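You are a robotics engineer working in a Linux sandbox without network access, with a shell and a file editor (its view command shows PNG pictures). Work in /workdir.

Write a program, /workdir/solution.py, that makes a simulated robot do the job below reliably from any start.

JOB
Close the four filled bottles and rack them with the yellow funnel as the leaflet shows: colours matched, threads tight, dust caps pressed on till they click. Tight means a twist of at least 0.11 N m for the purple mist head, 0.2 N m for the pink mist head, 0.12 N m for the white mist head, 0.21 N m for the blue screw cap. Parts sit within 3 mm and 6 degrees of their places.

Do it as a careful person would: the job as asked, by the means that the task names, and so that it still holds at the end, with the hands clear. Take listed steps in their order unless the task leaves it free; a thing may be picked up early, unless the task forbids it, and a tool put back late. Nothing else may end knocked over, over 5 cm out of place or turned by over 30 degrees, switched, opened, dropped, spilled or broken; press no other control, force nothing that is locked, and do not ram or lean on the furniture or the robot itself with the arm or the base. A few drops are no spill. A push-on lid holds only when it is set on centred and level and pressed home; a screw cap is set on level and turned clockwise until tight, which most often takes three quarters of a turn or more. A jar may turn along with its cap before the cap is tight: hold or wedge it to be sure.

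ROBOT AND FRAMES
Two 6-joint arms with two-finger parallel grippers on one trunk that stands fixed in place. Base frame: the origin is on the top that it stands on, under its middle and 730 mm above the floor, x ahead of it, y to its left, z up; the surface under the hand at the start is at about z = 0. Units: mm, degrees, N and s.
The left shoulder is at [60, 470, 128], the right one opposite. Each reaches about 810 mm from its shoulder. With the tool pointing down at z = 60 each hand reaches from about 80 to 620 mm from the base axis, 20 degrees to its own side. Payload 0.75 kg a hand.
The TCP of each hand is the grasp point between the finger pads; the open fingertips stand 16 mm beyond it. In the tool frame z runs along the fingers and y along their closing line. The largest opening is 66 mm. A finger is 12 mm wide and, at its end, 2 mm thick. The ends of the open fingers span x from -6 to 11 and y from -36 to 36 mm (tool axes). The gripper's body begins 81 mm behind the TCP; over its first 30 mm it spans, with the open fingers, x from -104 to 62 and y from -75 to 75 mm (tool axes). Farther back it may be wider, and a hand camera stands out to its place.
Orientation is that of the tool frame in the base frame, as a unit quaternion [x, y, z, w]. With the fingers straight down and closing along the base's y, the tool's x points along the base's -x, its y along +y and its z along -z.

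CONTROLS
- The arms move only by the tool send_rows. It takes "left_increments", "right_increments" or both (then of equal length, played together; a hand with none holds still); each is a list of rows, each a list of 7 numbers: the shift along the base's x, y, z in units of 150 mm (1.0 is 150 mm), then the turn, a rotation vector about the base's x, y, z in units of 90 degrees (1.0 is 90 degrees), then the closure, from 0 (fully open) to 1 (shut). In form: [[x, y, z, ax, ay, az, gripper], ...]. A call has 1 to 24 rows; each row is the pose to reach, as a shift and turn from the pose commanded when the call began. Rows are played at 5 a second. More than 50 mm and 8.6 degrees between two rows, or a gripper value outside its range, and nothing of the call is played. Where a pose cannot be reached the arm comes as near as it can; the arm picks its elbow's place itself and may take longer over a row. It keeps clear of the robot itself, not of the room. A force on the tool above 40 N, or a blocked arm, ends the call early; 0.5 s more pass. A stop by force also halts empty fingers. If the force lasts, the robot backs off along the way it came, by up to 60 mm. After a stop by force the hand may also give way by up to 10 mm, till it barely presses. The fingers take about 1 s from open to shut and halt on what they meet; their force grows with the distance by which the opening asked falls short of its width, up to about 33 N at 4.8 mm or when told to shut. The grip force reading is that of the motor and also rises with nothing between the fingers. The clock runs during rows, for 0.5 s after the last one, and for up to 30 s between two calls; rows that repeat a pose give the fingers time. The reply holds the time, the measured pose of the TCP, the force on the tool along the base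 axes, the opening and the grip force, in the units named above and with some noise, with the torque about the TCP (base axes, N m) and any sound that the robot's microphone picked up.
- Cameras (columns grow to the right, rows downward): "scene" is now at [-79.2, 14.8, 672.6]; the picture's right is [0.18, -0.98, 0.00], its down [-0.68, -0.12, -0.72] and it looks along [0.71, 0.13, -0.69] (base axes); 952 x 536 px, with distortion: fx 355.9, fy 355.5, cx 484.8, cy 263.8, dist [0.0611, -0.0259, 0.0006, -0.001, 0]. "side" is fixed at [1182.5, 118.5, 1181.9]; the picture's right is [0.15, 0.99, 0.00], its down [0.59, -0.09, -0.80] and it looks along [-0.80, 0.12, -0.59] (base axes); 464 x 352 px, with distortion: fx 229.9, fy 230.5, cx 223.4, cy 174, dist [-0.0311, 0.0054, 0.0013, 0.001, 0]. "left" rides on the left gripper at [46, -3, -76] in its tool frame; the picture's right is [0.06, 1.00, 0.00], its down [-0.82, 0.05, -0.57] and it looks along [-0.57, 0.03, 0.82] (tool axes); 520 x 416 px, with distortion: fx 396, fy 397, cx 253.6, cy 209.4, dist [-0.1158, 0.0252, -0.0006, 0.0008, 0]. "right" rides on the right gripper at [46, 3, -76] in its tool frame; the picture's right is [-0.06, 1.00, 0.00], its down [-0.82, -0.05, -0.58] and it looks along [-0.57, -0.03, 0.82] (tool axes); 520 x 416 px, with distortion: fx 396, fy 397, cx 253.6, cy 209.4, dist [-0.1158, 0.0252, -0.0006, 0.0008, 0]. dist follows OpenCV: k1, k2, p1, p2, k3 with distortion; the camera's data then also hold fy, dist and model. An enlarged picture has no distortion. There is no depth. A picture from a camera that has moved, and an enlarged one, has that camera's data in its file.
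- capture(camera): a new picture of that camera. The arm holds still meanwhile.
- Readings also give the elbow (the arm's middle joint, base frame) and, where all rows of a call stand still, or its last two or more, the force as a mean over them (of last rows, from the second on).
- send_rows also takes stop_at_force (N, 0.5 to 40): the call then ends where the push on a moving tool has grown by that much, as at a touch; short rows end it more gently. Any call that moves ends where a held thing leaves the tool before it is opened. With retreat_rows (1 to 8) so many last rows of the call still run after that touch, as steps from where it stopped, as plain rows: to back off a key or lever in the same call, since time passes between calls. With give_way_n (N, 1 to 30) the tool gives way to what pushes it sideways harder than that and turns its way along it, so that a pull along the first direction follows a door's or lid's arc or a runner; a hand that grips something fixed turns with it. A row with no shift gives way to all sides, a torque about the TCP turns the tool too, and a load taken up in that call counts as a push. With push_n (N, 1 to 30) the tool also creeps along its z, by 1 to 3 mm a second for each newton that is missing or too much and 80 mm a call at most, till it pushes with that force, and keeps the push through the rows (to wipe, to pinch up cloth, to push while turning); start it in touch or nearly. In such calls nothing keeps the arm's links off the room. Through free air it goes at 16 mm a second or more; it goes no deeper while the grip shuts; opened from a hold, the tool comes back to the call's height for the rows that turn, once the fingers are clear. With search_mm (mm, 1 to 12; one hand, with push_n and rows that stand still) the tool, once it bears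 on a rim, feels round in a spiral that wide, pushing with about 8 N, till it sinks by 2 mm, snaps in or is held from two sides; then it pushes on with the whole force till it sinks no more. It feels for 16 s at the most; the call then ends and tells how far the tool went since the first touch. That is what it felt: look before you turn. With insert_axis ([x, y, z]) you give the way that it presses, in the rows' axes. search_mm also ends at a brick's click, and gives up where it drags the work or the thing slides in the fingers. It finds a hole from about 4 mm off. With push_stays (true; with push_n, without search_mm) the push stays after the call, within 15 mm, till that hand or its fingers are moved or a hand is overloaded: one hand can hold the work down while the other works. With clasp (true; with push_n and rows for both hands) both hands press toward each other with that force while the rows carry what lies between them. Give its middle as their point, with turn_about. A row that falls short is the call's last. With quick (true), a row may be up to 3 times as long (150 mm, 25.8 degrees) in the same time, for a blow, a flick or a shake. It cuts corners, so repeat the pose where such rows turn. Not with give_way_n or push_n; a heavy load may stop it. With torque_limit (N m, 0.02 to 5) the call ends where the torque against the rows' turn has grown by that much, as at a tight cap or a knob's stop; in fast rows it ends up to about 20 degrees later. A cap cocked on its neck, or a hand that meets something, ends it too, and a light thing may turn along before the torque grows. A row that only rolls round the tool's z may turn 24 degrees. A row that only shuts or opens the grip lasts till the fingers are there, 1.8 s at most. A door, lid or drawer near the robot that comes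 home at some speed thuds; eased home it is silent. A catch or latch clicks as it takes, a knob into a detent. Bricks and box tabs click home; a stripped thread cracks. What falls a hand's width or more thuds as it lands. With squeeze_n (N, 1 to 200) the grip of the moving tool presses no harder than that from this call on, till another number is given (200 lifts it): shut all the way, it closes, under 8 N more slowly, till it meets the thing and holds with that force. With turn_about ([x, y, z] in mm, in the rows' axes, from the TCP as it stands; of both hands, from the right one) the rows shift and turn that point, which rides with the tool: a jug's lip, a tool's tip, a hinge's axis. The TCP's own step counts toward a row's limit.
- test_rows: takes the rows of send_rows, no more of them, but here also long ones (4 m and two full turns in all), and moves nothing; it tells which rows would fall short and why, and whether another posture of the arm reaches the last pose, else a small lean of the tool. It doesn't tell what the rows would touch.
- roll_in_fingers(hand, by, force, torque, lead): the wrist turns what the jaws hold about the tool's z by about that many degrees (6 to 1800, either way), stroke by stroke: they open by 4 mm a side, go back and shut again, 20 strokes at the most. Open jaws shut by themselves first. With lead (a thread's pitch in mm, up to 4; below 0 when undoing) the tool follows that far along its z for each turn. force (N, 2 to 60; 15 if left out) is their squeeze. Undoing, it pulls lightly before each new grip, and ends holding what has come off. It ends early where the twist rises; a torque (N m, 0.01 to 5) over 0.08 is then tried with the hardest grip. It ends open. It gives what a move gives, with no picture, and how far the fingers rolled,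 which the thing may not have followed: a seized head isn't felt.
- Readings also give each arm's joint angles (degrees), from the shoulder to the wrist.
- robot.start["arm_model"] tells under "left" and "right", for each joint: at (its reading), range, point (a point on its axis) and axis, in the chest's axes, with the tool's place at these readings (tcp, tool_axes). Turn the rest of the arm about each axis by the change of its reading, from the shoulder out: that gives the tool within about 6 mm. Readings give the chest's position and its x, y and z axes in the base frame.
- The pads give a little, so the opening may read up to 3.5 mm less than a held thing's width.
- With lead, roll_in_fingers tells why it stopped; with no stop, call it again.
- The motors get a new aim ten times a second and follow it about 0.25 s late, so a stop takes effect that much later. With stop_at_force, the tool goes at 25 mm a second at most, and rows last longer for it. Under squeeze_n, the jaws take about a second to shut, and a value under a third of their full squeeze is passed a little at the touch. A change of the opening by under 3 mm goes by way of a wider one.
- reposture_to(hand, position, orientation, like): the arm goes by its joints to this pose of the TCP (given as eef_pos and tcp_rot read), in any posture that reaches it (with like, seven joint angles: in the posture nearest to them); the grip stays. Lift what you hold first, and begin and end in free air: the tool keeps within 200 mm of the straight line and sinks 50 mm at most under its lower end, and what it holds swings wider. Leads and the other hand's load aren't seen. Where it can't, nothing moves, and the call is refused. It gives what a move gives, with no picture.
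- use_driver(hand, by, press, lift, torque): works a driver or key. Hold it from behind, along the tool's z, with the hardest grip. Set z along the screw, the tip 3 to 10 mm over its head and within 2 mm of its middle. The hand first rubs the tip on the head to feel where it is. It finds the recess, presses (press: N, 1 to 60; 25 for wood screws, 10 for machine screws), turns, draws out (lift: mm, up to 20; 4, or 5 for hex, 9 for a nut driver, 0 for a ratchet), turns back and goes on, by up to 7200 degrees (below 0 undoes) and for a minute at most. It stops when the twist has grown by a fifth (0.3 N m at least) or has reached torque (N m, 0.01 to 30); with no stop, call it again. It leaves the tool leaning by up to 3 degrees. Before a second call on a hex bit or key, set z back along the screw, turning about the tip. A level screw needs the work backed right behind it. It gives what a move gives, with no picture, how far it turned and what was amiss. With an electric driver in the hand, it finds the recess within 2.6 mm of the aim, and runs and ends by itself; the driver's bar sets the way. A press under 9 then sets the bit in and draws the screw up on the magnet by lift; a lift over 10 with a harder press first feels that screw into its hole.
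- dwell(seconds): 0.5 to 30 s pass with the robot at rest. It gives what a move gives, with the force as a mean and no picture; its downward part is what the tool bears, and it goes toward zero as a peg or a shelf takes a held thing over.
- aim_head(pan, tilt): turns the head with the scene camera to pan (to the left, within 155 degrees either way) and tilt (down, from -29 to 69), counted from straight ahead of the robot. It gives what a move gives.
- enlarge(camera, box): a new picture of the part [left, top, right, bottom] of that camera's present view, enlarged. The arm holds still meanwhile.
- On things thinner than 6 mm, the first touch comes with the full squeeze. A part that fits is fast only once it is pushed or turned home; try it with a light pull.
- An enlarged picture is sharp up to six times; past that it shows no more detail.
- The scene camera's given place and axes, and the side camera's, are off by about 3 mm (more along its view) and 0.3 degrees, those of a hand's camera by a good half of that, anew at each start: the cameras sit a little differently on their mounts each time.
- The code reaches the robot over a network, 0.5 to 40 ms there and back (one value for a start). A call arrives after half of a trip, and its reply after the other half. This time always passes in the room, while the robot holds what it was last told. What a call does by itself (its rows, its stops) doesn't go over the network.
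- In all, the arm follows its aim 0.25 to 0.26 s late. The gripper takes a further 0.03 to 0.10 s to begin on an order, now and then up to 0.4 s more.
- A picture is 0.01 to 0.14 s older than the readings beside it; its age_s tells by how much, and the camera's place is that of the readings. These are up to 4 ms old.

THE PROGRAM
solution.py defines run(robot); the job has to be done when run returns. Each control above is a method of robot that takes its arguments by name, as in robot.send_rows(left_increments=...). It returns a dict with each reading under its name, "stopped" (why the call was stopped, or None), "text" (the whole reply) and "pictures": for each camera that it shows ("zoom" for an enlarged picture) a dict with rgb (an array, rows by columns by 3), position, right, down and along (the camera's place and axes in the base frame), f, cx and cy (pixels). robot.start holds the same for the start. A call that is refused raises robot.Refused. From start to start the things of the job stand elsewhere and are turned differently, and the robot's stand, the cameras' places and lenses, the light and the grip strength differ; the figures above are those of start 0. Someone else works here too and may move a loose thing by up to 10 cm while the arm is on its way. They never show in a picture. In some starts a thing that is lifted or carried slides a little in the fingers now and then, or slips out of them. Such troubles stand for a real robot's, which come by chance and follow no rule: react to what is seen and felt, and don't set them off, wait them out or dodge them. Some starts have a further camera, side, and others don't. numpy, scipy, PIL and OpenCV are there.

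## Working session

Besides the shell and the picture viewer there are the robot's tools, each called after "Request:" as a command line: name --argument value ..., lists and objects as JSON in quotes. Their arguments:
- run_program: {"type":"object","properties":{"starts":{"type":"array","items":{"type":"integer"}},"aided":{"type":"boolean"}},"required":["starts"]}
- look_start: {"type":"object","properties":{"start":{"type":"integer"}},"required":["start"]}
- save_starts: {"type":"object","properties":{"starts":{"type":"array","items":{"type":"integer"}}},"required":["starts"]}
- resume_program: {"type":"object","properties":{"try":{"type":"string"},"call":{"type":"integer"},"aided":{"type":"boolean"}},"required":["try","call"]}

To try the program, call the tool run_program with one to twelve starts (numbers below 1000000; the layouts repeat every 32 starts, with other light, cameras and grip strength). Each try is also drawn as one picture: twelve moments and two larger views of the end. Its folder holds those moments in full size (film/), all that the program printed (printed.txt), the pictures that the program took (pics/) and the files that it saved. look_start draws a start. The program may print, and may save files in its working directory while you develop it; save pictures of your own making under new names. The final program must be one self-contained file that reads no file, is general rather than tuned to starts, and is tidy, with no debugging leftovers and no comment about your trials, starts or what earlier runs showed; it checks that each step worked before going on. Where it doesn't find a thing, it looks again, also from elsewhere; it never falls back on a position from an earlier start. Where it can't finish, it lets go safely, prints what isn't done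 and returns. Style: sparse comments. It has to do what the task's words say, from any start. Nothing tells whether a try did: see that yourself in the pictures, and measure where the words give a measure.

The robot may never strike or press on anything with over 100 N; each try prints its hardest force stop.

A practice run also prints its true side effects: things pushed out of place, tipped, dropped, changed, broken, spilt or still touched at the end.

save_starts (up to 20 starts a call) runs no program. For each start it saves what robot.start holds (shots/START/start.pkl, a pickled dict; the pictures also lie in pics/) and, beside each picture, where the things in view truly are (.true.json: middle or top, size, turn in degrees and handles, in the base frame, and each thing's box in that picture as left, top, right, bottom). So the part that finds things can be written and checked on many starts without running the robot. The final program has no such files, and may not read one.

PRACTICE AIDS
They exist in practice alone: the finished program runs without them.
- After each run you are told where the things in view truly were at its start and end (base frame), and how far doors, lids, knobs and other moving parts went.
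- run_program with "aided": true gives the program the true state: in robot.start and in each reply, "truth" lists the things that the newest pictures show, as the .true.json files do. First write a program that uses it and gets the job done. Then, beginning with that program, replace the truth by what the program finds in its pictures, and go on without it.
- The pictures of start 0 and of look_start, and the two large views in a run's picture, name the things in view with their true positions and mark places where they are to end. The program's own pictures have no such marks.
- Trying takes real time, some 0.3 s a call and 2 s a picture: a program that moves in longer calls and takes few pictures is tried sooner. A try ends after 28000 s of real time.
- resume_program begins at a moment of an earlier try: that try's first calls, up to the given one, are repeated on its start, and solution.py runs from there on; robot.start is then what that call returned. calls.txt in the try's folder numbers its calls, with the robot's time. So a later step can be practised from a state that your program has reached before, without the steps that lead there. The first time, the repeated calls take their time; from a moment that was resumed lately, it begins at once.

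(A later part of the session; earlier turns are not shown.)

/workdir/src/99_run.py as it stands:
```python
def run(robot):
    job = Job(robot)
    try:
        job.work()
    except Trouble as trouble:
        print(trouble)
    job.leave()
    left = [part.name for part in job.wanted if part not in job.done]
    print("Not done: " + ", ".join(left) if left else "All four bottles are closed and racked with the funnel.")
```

```bash
cd /workdir; ls; wc -l src/*.py; cat build.sh
```

```text
__pycache__
build.sh
dev
pics
py
runs
shots
solution.py
src
start0
    79 src/00_head.py
   158 src/10_arm.py
   292 src/20_view.py
   226 src/25_parts.py
   249 src/30_bot.py
   128 src/40_look.py
   416 src/45_find.py
   269 src/50_hands.py
   281 src/60_job.py
     9 src/99_run.py
  2107 total
#!/bin/bash
cd /workdir; cat src/[0-8]*.py ${@:-src/99_run.py} > solution.py; cat src/[0-8]*.py > dev/core.py; python3 -m py_compile solution.py
```

```bash
cd /workdir; cat src/00_head.py src/10_arm.py src/20_view.py src/25_parts.py
```

```text
"""Racks and closes four bottles in the leaflet's order. Units: mm, radians, N."""
import collections
import itertools

import cv2
import numpy as np
from scipy.linalg import eigh
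from scipy.sparse.csgraph import dijkstra
from scipy.spatial import cKDTree
from scipy.spatial.transform import Rotation

UP = np.array([0.0, 0.0, 1.0])
DOWN = np.diag([-1.0, 1.0, -1.0])
rad = np.radians


class Trouble(Exception):
    """A step did not work."""


class Lost(Trouble):
    """A part is not where it should be."""


class Misfit(Trouble):
    """A part does not go onto its seat."""


def norm(v):
    return np.linalg.norm(v, axis=-1)


def unit(v):
    v = np.asarray(v, float)
    return v / (norm(v)[..., None] + 1e-12)


def vec(*v):
    return np.array(v, float)


def flip(R):
    return np.swapaxes(R, -1, -2)


def apply(R, v):
    return (R @ np.asarray(v, float)[..., None])[..., 0]


def turn(w):
    w = np.array(w, float)
    return Rotation.from_rotvec(w.reshape(-1, 3)).as_matrix().reshape(w.shape + (3,))


def turn_of(R):
    return Rotation.from_matrix(R.reshape(-1, 3, 3)).as_rotvec().reshape(R.shape[:-1])


def about(axis, angle):
    angle = np.asarray(angle, float)
    i, j = (axis + 1) % 3, (axis + 2) % 3
    R = np.zeros(angle.shape + (3, 3))
    R[..., axis, axis] = 1
    R[..., i, i] = R[..., j, j] = np.cos(angle)
    R[..., j, i] = np.sin(angle)
    R[..., i, j] = -R[..., j, i]
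    return R


def swing(a, b):
    """The least rotation that takes direction a to direction b."""
    w = np.cross(a, b)
    return turn(unit(w) * np.arctan2(norm(w), np.sum(a * b, -1))[..., None])


def angle_between(a, b):
    return np.degrees(np.arccos(np.clip(np.sum(unit(a) * unit(b), -1), -1, 1)))


# ---------------------------------------------------------------- arms

JOINTS = [0, 1, 3, 4, 5, 6]
# Expected size of each error: joint zeros, sag, camera place and turn, shoulder place and tilt, links.
ERROR_SIZE = np.r_[rad([2, 2, 2, 4, 3, 4]), rad([0.15, 0.3, 1, 1]), [1.5] * 3, rad([0.2] * 3),
                   8, 8, 1, rad([0.2, 0.2]), 0.5, 0.5]
STIFFNESS = vec(4, 5.8, 4.2, 2.5, 3, 0.25) / rad(1)


class Arm:
    """Kinematics of one arm, with the errors of its readings learnt from its camera."""

    def __init__(self, name, start):
        self.name = name
        model = start["arm_model"][name]
        point, axis = np.array(model["point"])[JOINTS], np.array(model["axis"])[JOINTS]
        at = rad(model["at"])[JOINTS]
        self.shoulder = point[1] + start["chest position"]
        self.upper = np.linalg.norm(point[2] - point[1])
        self.fore = np.linalg.norm(point[4] - point[2])
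        self.hand = np.linalg.norm(model["tcp"] - point[4])
        self.crank = np.arccos((point[2] - point[1])[2] / self.upper)
        self.crank *= np.sign(np.cross(UP, point[2] - point[1]) @ axis[1])
        self.crank -= at[1]
        self.limits = rad(model["range"])[JOINTS]
        self.errors = np.zeros(len(ERROR_SIZE))
        self.doubt = np.diag(ERROR_SIZE ** 2)
        self.sightings = []
        self.mounts = []
        self.closure = 0.0
        self.stickiness, self.heading = np.ones(6), np.zeros(6)
        self.read(start)
        self.sense_command()
        self.held = self.hold = self.grip = self.origin = None
        self.note_mount(start["pictures"][name])

    def read(self, reply):
        self.read_p = np.array(reply[self.name + "_eef_pos"], float)
        self.read_R = Rotation.from_quat(reply[self.name + "_tcp_rot"]).as_matrix()
        self.q = self.solve(self.read_p, self.read_R)[0]
        self.gap = reply[self.name + "_finger_gap"]
        self.force = vec(*reply[self.name + "_wrist_force"])
        self.torque = vec(*reply[self.name + "_torque"])

    def sense_command(self):
        """Reckons what the motors are aiming at from how hard they work."""
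        self.command = self.q - self.give(self.q)[1] - self.strain(self.q, self.force, self.torque)

    def note_mount(self, picture):
        axes = np.array([picture["right"], picture["down"], picture["along"]]).T
        self.mounts.append((self.read_R.T @ (picture["position"] - self.read_p), self.read_R.T @ axes))
        self.mount_p = np.mean([m[0] for m in self.mounts], 0)
        self.mount_R = Rotation.from_matrix([m[1] for m in self.mounts]).mean().as_matrix()

    def chain(self, q, longer=np.zeros(2)):
        """Tool place and axes, elbow, wrist and the six joint axes for ideal joints."""
        R0 = about(2, q[..., 0])
        upper = apply(R0 @ about(1, q[..., 1] + self.crank), UP) * (self.upper + longer[..., :1])
        R2 = R0 @ about(1, q[..., 1] + q[..., 2])
        elbow = self.shoulder + upper
        wrist = elbow + R2[..., 2] * (self.fore + longer[..., 1:])
        R3 = R2 @ about(2, q[..., 3])
        R = R3 @ about(1, q[..., 4]) @ about(2, q[..., 5])
        axes = np.stack([R0[..., 2], R0[..., 1], R0[..., 1], R2[..., 2], R3[..., 1], R[..., 2]], -2)
        return wrist + R[..., 2] * self.hand, R, elbow, wrist, axes

    def solve(self, p, R):
        """Ideal joints for a tool pose, and how far (radians) they stay inside their limits."""
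        w = p - R[..., 2] * self.hand - self.shoulder
        reach = (np.sum(w * w, -1) - self.upper ** 2 - self.fore ** 2) / (2 * self.upper * self.fore)
        bend = np.arccos(np.clip(reach, -1, 1))
        q0 = np.arctan2(w[..., 1], w[..., 0])
        q1 = (np.arctan2(norm(w[..., :2]), w[..., 2]) - self.crank
              - np.arctan2(self.fore * np.sin(bend), self.upper + self.fore * np.cos(bend)))
        q2 = bend + self.crank
        M = flip(about(2, q0) @ about(1, q1 + q2)) @ R
        q = np.stack([q0, q1, q2, np.arctan2(M[..., 1, 2], M[..., 0, 2]),
                      np.arccos(np.clip(M[..., 2, 2], -1, 1)), np.arctan2(M[..., 2, 1], -M[..., 2, 0])], -1)
        room = np.minimum(q - self.limits[:, 0], self.limits[:, 1] - q).min(-1)
        return q, np.minimum(np.minimum(room, q[..., 4] - rad(15)), bend - rad(14))

    def moments(self, q):
        """Rough gravity torques on shoulder, elbow, forearm roll and wrist."""
        p, R, elbow, wrist, axes = self.chain(q)
        weights = [(8, (self.shoulder + elbow) / 2), (8.5, (elbow + wrist) / 2), (8.5, p + apply(R, [0, 0, -100]))]
        out = []
        for j, pivot, first in (1, self.shoulder, 0), (2, elbow, 1), (3, wrist, 2), (4, wrist, 2):
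            out.append(sum(w * np.sum(np.cross(UP, c - pivot) * axes[..., j, :], -1) for w, c in weights[first:]))
        return np.stack(out, -1) / 1000

    def give(self, q):
        """How far each joint sticks behind its command, and how far it droops."""
        load = np.insert(self.moments(q), [0, 4], 0, -1)
        stick = vec(0.18, 0.5, 0.42, 0.13, 0.21, 0.2) + vec(0, 0.09, 0, 0.1, 0, 0) * np.abs(load)
        return rad(stick * self.stickiness), rad(vec(0, 0.155, 0.08, 0.45, 0.1, 0) * load)

    def strain(self, q, force, torque=np.zeros(3)):
        """How far the commands must lie beyond the joints for the tool to push like this."""
        p, _, elbow, wrist, axes = self.chain(q)
        pivots = np.stack(np.broadcast_arrays(self.shoulder, self.shoulder, elbow, wrist, wrist, wrist), -2)
        return np.sum(axes * (np.cross(p[..., None, :] - pivots, force) / 1000 + torque), -1) / STIFFNESS

    def true(self, q, errors=None):
        """Where the tool really is when the joints read q."""
        e = self.errors if errors is None else errors
        sag = np.insert(e[..., 6:10] * (self.moments(q) - [4.5, 3.5, 0, 0]), [0, 4], 0, -1)
        p, R = self.chain(q + e[..., :6] + sag, e[..., 21:23])[:2]
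        lean = turn(np.insert(e[..., 19:21], 2, 0, -1))
        return self.shoulder + e[..., 16:19] + apply(lean, p - self.shoulder), lean @ R

    def camera(self, q, errors=None):
        e = self.errors if errors is None else errors
        p, R = self.true(q, e)
        return p + apply(R, self.mount_p + e[..., 10:13]), R @ turn(e[..., 13:16]) @ self.mount_R

    def pose(self):
        return self.true(self.q)

    def joints_for(self, p, R):
        """Readings at which the tool really is at this pose, and the room left to the limits."""
        aim_p, aim_R = p, R
        for _ in range(4):
            q, room = self.solve(aim_p, aim_R)
            got_p, got_R = self.true(q)
            aim_p, aim_R = self.chain(q)[:2]
            aim_p, aim_R = aim_p + p - got_p, R @ flip(got_R) @ aim_R
        q, room = self.solve(aim_p, aim_R)
        return q, np.where(norm(self.true(q)[0] - p) < 1, room, -1)

    def camera_slopes(self, q):
        steps = np.diag(ERROR_SIZE * 1e-2)[:, None]
        p, R = self.camera(q)
        dp, dR = self.camera(q, self.errors + steps)
        slopes = np.concatenate([dp - p, turn_of(dR @ flip(R))], -1) / (ERROR_SIZE * 1e-2)[:, None, None]
        return p, R, slopes.transpose(1, 2, 0)

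    def camera_doubt(self):
        J = self.camera_slopes(self.q[None])[2][0]
        return J @ self.doubt @ J.T

    def learn(self, p, R, information):
        """Refits the errors with one more measured camera pose."""
        slop = np.diag([0.3 ** 2] * 3 + [rad(0.06) ** 2] * 3)
        weight = np.linalg.solve(np.eye(6) + information @ slop, information)
        self.sightings.append((self.q, p, R, weight))
        q, seen_p, seen_R, weights = (np.array(v) for v in zip(*self.sightings))
        prior = np.diag(ERROR_SIZE ** -2.0)
        for step in range(5):
            p, R, J = self.camera_slopes(q)
            miss = np.concatenate([seen_p - p, turn_of(seen_R @ flip(R))], -1)
            misfit = np.einsum("ni,nij,nj->n", miss, weights, miss)
            if step < 2:
                misfit[-1] = 0
            JW = flip(J) @ (weights / (1 + misfit / 20)[:, None, None])
            self.doubt = np.linalg.inv((JW @ J).sum(0) + prior)
            self.errors = self.errors + self.doubt @ (apply(JW, miss).sum(0) - prior @ self.errors)


# ---------------------------------------------------------------- pictures and landmarks

class View:
    """A picture with its camera's pose; R has the columns right, down and along."""

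    def __init__(self, picture):
        self.rgb = np.asarray(picture["rgb"])
        self.p = np.array(picture["position"], float)
        self.R = Rotation.from_matrix(np.array([picture["right"], picture["down"], picture["along"]]).T).as_matrix()
        self.f = vec(picture["f"], picture.get("fy", picture["f"]))
        self.c = vec(picture["cx"], picture["cy"]) - 0.5
        self.dist = np.array(picture.get("dist", np.zeros(5)), float)
        self.size = vec(*self.rgb.shape[1::-1])
        self.soft = cv2.GaussianBlur(self.rgb.astype("f4"), (0, 0), 0.7)
        self.grey = self.soft.mean(2)
        self.blocked = np.zeros(self.rgb.shape[:2], "f4")
        self.tones = self.colour = self.paints = None

    def pixel(self, X, p=None, R=None):
        Y = (X - (self.p if p is None else p)) @ (self.R if R is None else R)
        x, y = np.moveaxis(np.clip(Y[..., :2] / np.maximum(Y[..., 2:], 1), -1.6, 1.6), -1, 0)
        k1, k2, p1, p2 = self.dist[:4]
        r = x * x + y * y
        k = 1 + k1 * r + k2 * r * r
        return np.stack([x * k + 2 * p1 * x * y + p2 * (r + 2 * x * x),
                         y * k + p1 * (r + 2 * y * y) + 2 * p2 * x * y], -1) * self.f + self.c

    def ray(self, u):
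        K = np.array([[self.f[0], 0, self.c[0]], [0, self.f[1], self.c[1]], [0, 0, 1]])
        x = cv2.undistortPoints(np.reshape(u, (-1, 1, 2)).astype(float), K, self.dist)[:, 0]
        return unit(np.c_[x, np.ones(len(x))] @ self.R.T).reshape(np.shape(u)[:-1] + (3,))

    def at_height(self, u, z):
        d = self.ray(u)
        return self.p + d * ((z - self.p[2]) / np.minimum(d[..., 2], -1e-3))[..., None]

    def sees(self, u):
        return sample(self.blocked, u, 1.0) < 0.01

    def scale(self, X):
        """Pixels to the millimetre at these points."""
        return self.f[0] / np.maximum((X - self.p) @ self.R[:, 2], 10)

    def paint(self, colour):
        """For each pixel and each paint of a part of this colour, how alike they look."""
        if colour != self.colour:
            own, liquid = likeness(self.tones, colour), likeness(self.tones, "liquid")
            self.colour, self.paints = colour, np.dstack([0 * own, own, liquid]).astype("f4")
        return self.paints

    def block(self, points):
        cv2.fillConvexPoly(self.blocked, cv2.convexHull(self.pixel(points).reshape(-1, 2).astype("i4")), 1.0)


def ramp(x, zero, one):
    return np.clip((x - zero) / (one - zero), 0, 1)


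def likeness(tones, colour):
    light, red, blue = cv2.split(tones)
    if colour == "purple":
        return ramp(np.minimum(red, blue), 0.1, 0.3)
    if colour == "pink":
        return ramp(red + 0.9 * blue, 0.11, 0.19) * ramp(blue, 0.2, 0.08) * ramp(light, -1.4, -1)
    if colour == "blue":
        return ramp(blue, 0.12, 0.35) * ramp(red, 0, -0.12)
    if colour == "yellow":
        return ramp(blue, -0.5, -1)
    if colour == "green":
        return ramp(red, -0.08, -0.25) * ramp(blue, 0.25, 0.1)
    if colour == "label":
        return np.maximum(likeness(tones, "green"), likeness(tones, "liquid"))
    if colour == "liquid":
        return (ramp(blue + 0.8 * red, -0.06, -0.14) * ramp(blue, -0.7, -0.5) * ramp(red, -0.12, -0.04)
                * ramp(light, -1.1, -0.8))
    warm = np.maximum(ramp(red - blue, 0.025, 0.06), ramp(light, 0.25, 0.4))
    return warm * ramp(np.abs(red), 0.115, 0.08) * ramp(np.abs(blue), 0.2, 0.15) * ramp(light, -0.9, -0.5)


def sample(image, u, outside=np.nan):
    flat = u.reshape(-1, 2).astype("f4")
    count = len(flat)
    flat = np.concatenate([flat, np.zeros((-count % 512 + 512, 2), "f4")]).reshape(-1, 512, 2)
    out = cv2.remap(image, flat, None, cv2.INTER_LINEAR, borderMode=cv2.BORDER_CONSTANT, borderValue=(outside,) * 4)
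    return out.reshape((-1,) + image.shape[2:])[:count].reshape(u.shape[:-1] + image.shape[2:])


def outline(x0, x1, y0, y1, z, step=5, bright=1):
    """Edge samples of a level rectangle: point, direction to the bright side, direction along."""
    out = []
    for x in np.arange(x0 + step / 2, x1, step):
        out += [((x, y0, z), (0, bright, 0), (1, 0, 0)), ((x, y1, z), (0, -bright, 0), (1, 0, 0))]
    for y in np.arange(y0 + step / 2, y1, step):
        out += [((x0, y, z), (bright, 0, 0), (0, 1, 0)), ((x1, y, z), (-bright, 0, 0), (0, 1, 0))]
    return np.array(out, float)


def hole(x, y, z, radius):
    out = about(2, np.linspace(0, 2 * np.pi, int(radius) + 8, endpoint=False))
    return np.stack([out[:, :, 0] * radius + (x, y, z), out[:, :, 0], out[:, :, 1]], 1)


class Fixture:
    """A rigid landmark that stands on the table: its edges and boxes in its own frame."""

    def __init__(self, edges, boxes, lean=0.0):
        self.own_edges = np.concatenate(edges)
        self.lean = about(1, lean)
        self.boxes = [(vec(*b[::2]), vec(*b[1::2])) for b in boxes]
        self.place(np.zeros(3))

    def place(self, pose):
        self.pose = pose
        self.p, self.R = vec(pose[0], pose[1], 0), about(2, pose[2]) @ self.lean
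< truncated lines 352-471 >
...the edges fit. Gives the information gained, how many edges fit,
    how many should, and the share of the expected information that they give in the worst direction."""
    prior, start_p, start_R = np.linalg.inv(doubt), view.expected[0], view.expected[1]
    for reach in reaches:
        u, n = edge_normals(view, edges)
        offset, good = edge_offsets(view, u, n, reach)
        steps = np.diag([0.1] * 3 + [1e-3] * 3)
        shifted = view.pixel(edges[:, 0], view.p + steps[:, None, :3], turn(steps[:, 3:]) @ view.R)
        J = np.sum((shifted - u) * n, 2).T / np.diag(steps)
        pull = np.r_[start_p - view.p, turn_of(start_R @ view.R.T)]
        step, information, miss = robust_step(J[good], offset[good], reach / 4, prior, pull, 1.0)
        view.p, view.R = view.p + step[:3], turn(step[3:]) @ view.R
    fitting, seen = J[good][np.abs(miss) < 0.7], J[view.sees(u)]
    share = eigh(fitting.T @ fitting + prior, seen.T @ seen + prior, eigvals_only=True)[0]
    return information, len(fitting), len(seen), share


def search_fixture(view, fixture, xs, ys):
    """Likely poses of a fixture from its edges, anywhere on a grid of places."""
    slope = gradients(view.grey, 2)
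    places = vec(*itertools.product(xs, ys, [0]))
    poses, scores = [], []
    for yaw in rad(np.arange(-21, 21.1, 3)):
        fixture.place(vec(0, 0, yaw))
        edges = fixture.edges[::max(1, len(fixture.edges) // 50) | 1]
        X = places[:, None] + edges[:, 0]
        u = view.pixel(X)
        n = unit(view.pixel(X + edges[:, 1]) - u)
        scores.append(np.sqrt((edge_support(slope, u, n) @ edges[:, 2, 1::-1] ** 2).clip(0)).sum(1))
        poses.append(places + UP * yaw)
    poses = np.concatenate(poses)
    return poses[best_apart(np.concatenate(scores), poses[:, :2], 20, 4)]


def fit_fixtures(view, fixtures, reaches, camera_doubt, hidden=lambda X: False):
    """Refines the fixtures' poses and the camera together; gives the share of each one's edges that fit."""
    sizes = np.r_[vec(3, 3, 3, *rad([0.3] * 3)) * camera_doubt, [20, 20, 0.2] * len(fixtures)]
    owner = np.concatenate([[k] * len(f.edges) for k, f in enumerate(fixtures)])
    shown = ~np.asarray(hidden(np.concatenate([f.edges[:, 0] for f in fixtures])))
    moved = np.zeros(len(sizes))
    for reach in reaches:
        edges = np.concatenate([f.edges for f in fixtures])
        X = edges[:, 0]
        u, n = edge_normals(view, edges)
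        offset, good = edge_offsets(view, u, n, reach)
        good &= shown
        columns = [view.pixel(X, view.p + e[:3], turn(e[3:]) @ view.R) for e in np.diag(sizes[:6] * 0.01)]
        for k, f in enumerate(fixtures):
            for shift in (0.2, 0, 0), (0, 0.2, 0), np.cross(UP, X - f.p) * 0.002:
                columns.append(view.pixel(X + (owner == k)[:, None] * shift))
        J = np.sum((np.array(columns) - u) * n, 2).T / (sizes * 0.01)
        step, _, miss = robust_step(J[good], offset[good], reach / 4, np.diag(sizes ** -2.0), -moved, 1.0)
        moved += step
        view.p, view.R = view.p + step[:3], turn(step[3:6]) @ view.R
        for k, f in enumerate(fixtures):
            f.place(f.pose + step[6 + 3 * k:9 + 3 * k])
    return [np.sum((np.abs(miss) < 0.8) & (owner[good] == k)) / len(f.edges) for k, f in enumerate(fixtures)]


# ---------------------------------------------------------------- the parts and the room they take

def frame(axis):
    return swing(UP, axis + vec(1e-9, 0, 0))


PLAIN, OWN, LIQUID = range(3)


class Shape:
    """A solid of revolution, described by cylinders that enclose it (radius, from, to), its walls
    (from, to, both radii, paint) and its rims (height, radius, rounding, which end, paint).
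    A throat (height, radius) is an inner rim that shows through the open top."""

    def __init__(self, stack, walls=(), rims=(), opaque=False, tilts=(0,), middle=None, throat=None):
        self.stack, self.opaque, self.tilts = stack, opaque, tilts
        self.radius, _, self.height = np.max(stack, 0)
        self.middle = middle or self.height / 2
        around = about(2, np.arange(12) * np.pi / 6)[:, :, 0]
        self.skin = np.concatenate([around * r + UP * z for r, z0, z1 in stack
                                    for z in np.linspace(z0, z1, int((z1 - z0) / 18) + 2)])
        step = 1.5 + self.radius / 10
        marks, slopes, discs = [], [], []
        for z0, z1, r0, r1, paint in walls:
            count = int(np.hypot(z1 - z0, r1 - r0) / step) + 1
            slopes.append(unit(vec(z1 - z0, r0 - r1)))
            discs += list(np.linspace((r0, z0), (r1, z1), 3))
            marks += [(r0 + (r1 - r0) * k, z0 + (z1 - z0) * k, 0, side, *slopes[-1], 0, paint)
                      for side in (-1, 1) for k in (np.arange(count) + 0.5) / count]
        for z, r, rounding, end, paint in rims:
            slope = slopes[np.argmin([abs(wall[int(end > 0)] - z) for wall in walls])]
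            marks += [(r - rounding, z - end * rounding, rounding, a, *slope, end, paint)
                      for a in np.linspace(0, 2 * np.pi, int(6.3 * r / step), False)]
        outer = len(marks)
        if throat:
            marks += [(*throat[::-1], 0, a, 1, 0, 1, PLAIN) for a in np.linspace(0, 2 * np.pi, 24, False)]
        self.marks, self.discs, self.inner = vec(*marks), vec(*discs).T, np.arange(len(marks)) >= outer

    def contour(self, p, axis, eye, which=slice(None)):
        """Points of the edges seen from the eye, their outward directions, their weights and their paints."""
        r, z, rounding, angle, out, up, end, paint = self.marks[which].T
        height = np.sum((eye - p) * axis, -1)[..., None]
        toward = eye - p - axis * height + 1e-6
        far, rim = norm(toward)[..., None], end != 0
        grazing = (r - up * (height - z) / out) / far
        angle = np.where(rim, angle, angle * np.arccos(grazing.clip(-1, 1)))
        cos, sin = np.cos(angle), np.sin(angle)
        radial = np.stack([cos, sin, 0 * cos], -1)
        X = radial * r[:, None] + UP * z[:, None]
        sight = np.stack([far, 0 * far, height], -1) - X
        normal = radial * out[:, None] + UP * up[:, None]
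        along = np.where(rim[:, None], radial[..., [1, 0, 2]] * (-1, 1, 0), UP * out[:, None] - radial * up[:, None])
        across = np.cross(along, unit(sight))
        wall_seen, end_seen = np.sum(normal * sight, -1) > 0, end * sight[..., 2] > 0
        crease = rim & wall_seen & end_seen
        shown = np.where(rounding > 5, wall_seen != end_seen, wall_seen | end_seen & (self.opaque | (z > self.height - 1)))
        weight = norm(across) * np.where(rim, shown, np.abs(grazing) < 1)
        outward = normal * ~(crease & (not self.opaque))[..., None] + UP * end[:, None]
        across = unit(across) * np.sign(np.sum(across * outward, -1))[..., None]
        X = X + np.where(crease[..., None], unit(outward), across) * rounding[:, None]
        paint = np.broadcast_to(paint, weight.shape)
        if self.opaque:
            t = (self.discs[1] - z[:, None]) / (sight[..., 2:] + 1e-9)
            x, y = ((X + across * 0.8)[..., k, None] + sight[..., k, None] * t for k in (0, 1))
            covered = x * x + y * y < self.discs[0] ** 2
            behind = covered & (t > 0) & (np.abs(self.discs[1] - z[:, None]) > 2)
            weight = weight * np.where(self.inner[which], behind[..., -1], ~behind.any(-1))
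            paint = paint * ~(crease | covered.any(-1))
        axes = np.stack([unit(toward), np.cross(axis, unit(toward)), axis + 0 * toward], -2)
        return p[..., None, :] + X @ axes, across @ axes, weight, paint.astype(int)


def bottle(radius, band, shoulder, rounding, collar, neck, height, hem=OWN):
    wide = radius + 0.2
    walls = [(2, band[0], radius, radius, LIQUID), (*band, wide, wide, OWN),
             (band[1], shoulder, radius, radius, PLAIN), (collar + 2, height, neck, neck, PLAIN)]
    rims = [(0, radius, radius / 7, -1, LIQUID), (band[0], wide, 0, -1, hem), (band[1], wide, 0, 1, hem),
            (shoulder + rounding, radius, rounding, 1, PLAIN), (height, neck, 0, 1, PLAIN)]
    return Shape([(radius, 0, collar - 3), (neck + 1, collar - 3, height)], walls, rims, False, (0, 35, 90), height / 3)


def cap(radius, foot, height, stack=(), tilts=(0, 25, 90)):
    return Shape([*stack, (radius, foot, height)], [(foot, height, radius, radius, OWN)],
                 [(foot, radius, 0, -1, OWN), (height, radius, 0.7, 1, OWN)], True, tilts, (foot + height) / 2)


def mist_head(foot, stem, tilts):
    walls = [(foot + z0, foot + z1, r, r, OWN) for z0, z1, r in ((0, 13.9, 10.5), (14, 19.8, 8.4), (20, 32.7, 6))]
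    rims = [(foot, 10.5, 0, -1, OWN)] + [(z, r, 0.8, 1, OWN) for _, z, r, _, _ in walls]
    return Shape([(stem, 0, foot), (10.5, foot, foot + 14), (8.4, foot + 14, foot + 33)], walls, rims, True, tilts, foot + 14)


SLIM = bottle(16, (45.3, 62.7), 69, 8, 78.5, 8.8, 92)
STOUT = bottle(19.1, (45.8, 63.3), 70, 9, 80.5, 8.8, 94)
REFILL = bottle(26.8, (38, 84), 104, 21, 126, 10.8, 140, PLAIN)
FUNNEL = Shape([(5.9, 0, 26), (15, 26, 40), (26, 40, 60)],
               [(0, 24, 5.1, 5.9, OWN), (24, 55.3, 5.9, 25.6, OWN), (55.3, 60, 25.6, 25.6, OWN)],
               [(55.3, 25.6, 0, -1, OWN), (60, 25.6, 0, 1, OWN), (60, 24.6, 0, 1, PLAIN)],
               True, (0, 68, 180), 50, (24, 4.2))
HEAD = mist_head(72, 1.5, (85,))
DUST_CAP = cap(9.5, 0, 22)
SCREW_CAP = cap(12.8, 0, 15)
SPARE_SPRAYER = mist_head(81, 19, (0,))
SUPPLY_BOTTLE = cap(13, 143, 163, [(32, 0, 143)], (0,))
PLAIN_SHAPES = FUNNEL, HEAD, DUST_CAP, SCREW_CAP
COLOURS = "purple", "pink", "white"
WANTED = [("refill bottle", REFILL), ("purple-banded bottle", SLIM), ("pink-banded bottle", SLIM),
          ("white-banded bottle", STOUT), ("yellow funnel", FUNNEL), ("blue screw cap", SCREW_CAP),
          *[(colour + " mist head", HEAD) for colour in COLOURS], *[(colour + " dust cap", DUST_CAP) for colour in COLOURS]]
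TIGHT = {"purple mist head": 0.11, "pink mist head": 0.2, "white mist head": 0.12, "blue screw cap": 0.21}
BYSTANDERS = [("green-capped supply", SUPPLY_BOTTLE),
              *[(colour + " spare sprayer", SPARE_SPRAYER) for colour in COLOURS + ("green", "blue")]]


class Part:
    """A loose thing; p is the middle of its foot, and its axis points to its top."""

    def __init__(self, name, shape, p=None, axis=UP):
        self.name, self.shape, self.p, self.axis = name, shape, p, axis
        self.colour = name.split()[0].split("-")[0].replace("refill", "label")
        self.merit, self.ends_known = 0.0, False
        self.turned, self.fast, self.failed = 0.0, False, []

    def moved(self, p, axis):
        return Part(self.name, self.shape, p, axis)

    def at(self, height):
        return self.p + self.axis * height

    def middle(self):
        return self.at(self.shape.middle)

    def distance(self, X):
        X = X - self.p
        along = X @ self.axis
        out = np.sqrt(np.maximum(np.sum(X * X, -1) - along ** 2, 0))
        gaps = [(out - r, np.maximum(z0 - along, along - z1)) for r, z0, z1 in self.shape.stack]
        return np.min([np.hypot(np.maximum(a, 0), np.maximum(b, 0)) + np.minimum(np.maximum(a, b), 0)
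                       for a, b in gaps], 0)

    def hides(self, X, eye, margin=0.0):
        R = frame(self.axis)
        x, y, z = np.moveaxis((X - self.p) @ R, -1, 0)
        dx, dy, dz = np.moveaxis((eye - X) @ R + 1e-9, -1, 0)
        nearest = -(x * dx + y * dy) / (dx * dx + dy * dy)
        hidden = np.zeros(x.shape, bool)
        for r, z0, z1 in self.shape.stack:
            a, b = ((z0 - margin - z) / dz).clip(0, 1), ((z1 + margin - z) / dz).clip(0, 1)
            t = np.clip(nearest, np.minimum(a, b), np.maximum(a, b))
            hidden |= (a != b) & (np.hypot(x + dx * t, y + dy * t) < r + margin)
        return hidden

    def bounds(self):
        ends = np.array([self.p, self.at(self.shape.height)])
        return ends.min(0) - self.shape.radius, ends.max(0) + self.shape.radius


def post(x, y, radius, height):
    return Part("post", Shape([(radius, 0, height)]), vec(x, y, 0))


# Cross-sections of a finger along the tool's z: from x, to x, thickness.
FINGER = vec((16, -6, 6, 2.5), (0, -11, 10, 7), (-20, -18, 14, 14), (-45, -27, 20, 24), (-62, -27, 20, 27),
             (-80, -18, 18, 30))
# Balls that cover the gripper's body and cameras: x, y, z, radius.
PALM = vec(*[(x, y, -89, 13) for x in (-13, 10) for y in np.linspace(-63, 63, 9)], (-83, 0, -114, 30),
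           (-48, 0, -125, 22), (48, 0, -82, 16), (0, 0, -125, 36), (0, 0, -160, 36), (0, 0, -200, 38))
TIP_POINTS = 36


def finger_points(gap):
    out = []
    for z in 16, 8, -1, -10, -20, -32, -45, -62, -78:
        x0, x1, thick = (np.interp(-z, -FINGER[:, 0], FINGER[:, k]) for k in (1, 2, 3))
        out += [(x, side * (gap / 2 + y), z) for x in (x0, (x0 + x1) / 2, x1) for y in (0, thick) for side in (-1, 1)]
    return vec(*out)


def arm_balls(arm, q, gap):
    """Centres and radii of balls that cover an arm, fingers first."""
    own = np.vstack([finger_points(gap), PALM[:, :3]])
    p, R = arm.true(q)
    wrist = p - R[..., 2] * arm.hand
    elbow = arm.chain(q + arm.errors[:6])[2]
    k = np.linspace(0.14, 1, 7)[:, None]
    links = [wrist[..., None, :] + (elbow - wrist)[..., None, :] * k,
             elbow[..., None, :] + (arm.shoulder - elbow)[..., None, :] * k[:4]]
    radii = np.r_[np.zeros(len(own) - len(PALM)), PALM[:, 3], 34, 32, 32, 32, 36, 42, 46, [42] * 4]
    return np.concatenate([p[..., None, :] + own @ flip(R)] + links, -2), radii


def arm_room(X):
    """How clear the balls of an arm are of its own forearm and of the table's ends."""
    camera = (norm(X[..., -17, None, :] - X[..., -11:-7, :]).min(-1) - 52) * 3
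    return np.minimum(camera, 640 - np.abs(X[..., 1]).max(-1))


class Balls:
    def __init__(self, centres, radii):
        self.centres, self.radii = centres, radii
        self.tree = cKDTree(centres)

    def bounds(self):
        return self.centres.min(0) - 45, self.centres.max(0) + 45

    def distance(self, X):
        gaps, nearest = self.tree.query(X, 6, distance_upper_bound=140)
        return (gaps - np.r_[self.radii, 0][nearest]).min(-1)


def clearance(X, radii, obstacles, most=30.0, table=True):
    """Least distance, up to 'most', from each set of balls to the obstacles and the table."""
    flat = X.reshape(-1, 3)
    radii = np.broadcast_to(radii, X.shape[:-1]).reshape(-1)
    gap = np.minimum(flat[:, 2] - radii, most) if table else np.full(len(flat), most)
    x, y, z = np.ascontiguousarray(flat.T)
    reach = radii + most
    for obstacle in obstacles:
        lo, hi = obstacle.bounds()
        near = np.flatnonzero((z - reach < hi[2]) & (y - reach < hi[1]) & (y + reach > lo[1]))
        near = near[(x[near] - reach[near] < hi[0]) & (x[near] + reach[near] > lo[0])]
        if len(near):
            gap[near] = np.minimum(gap[near], obstacle.distance(flat[near]) - radii[near])
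    return gap.reshape(X.shape[:-1]).min(-1)
```

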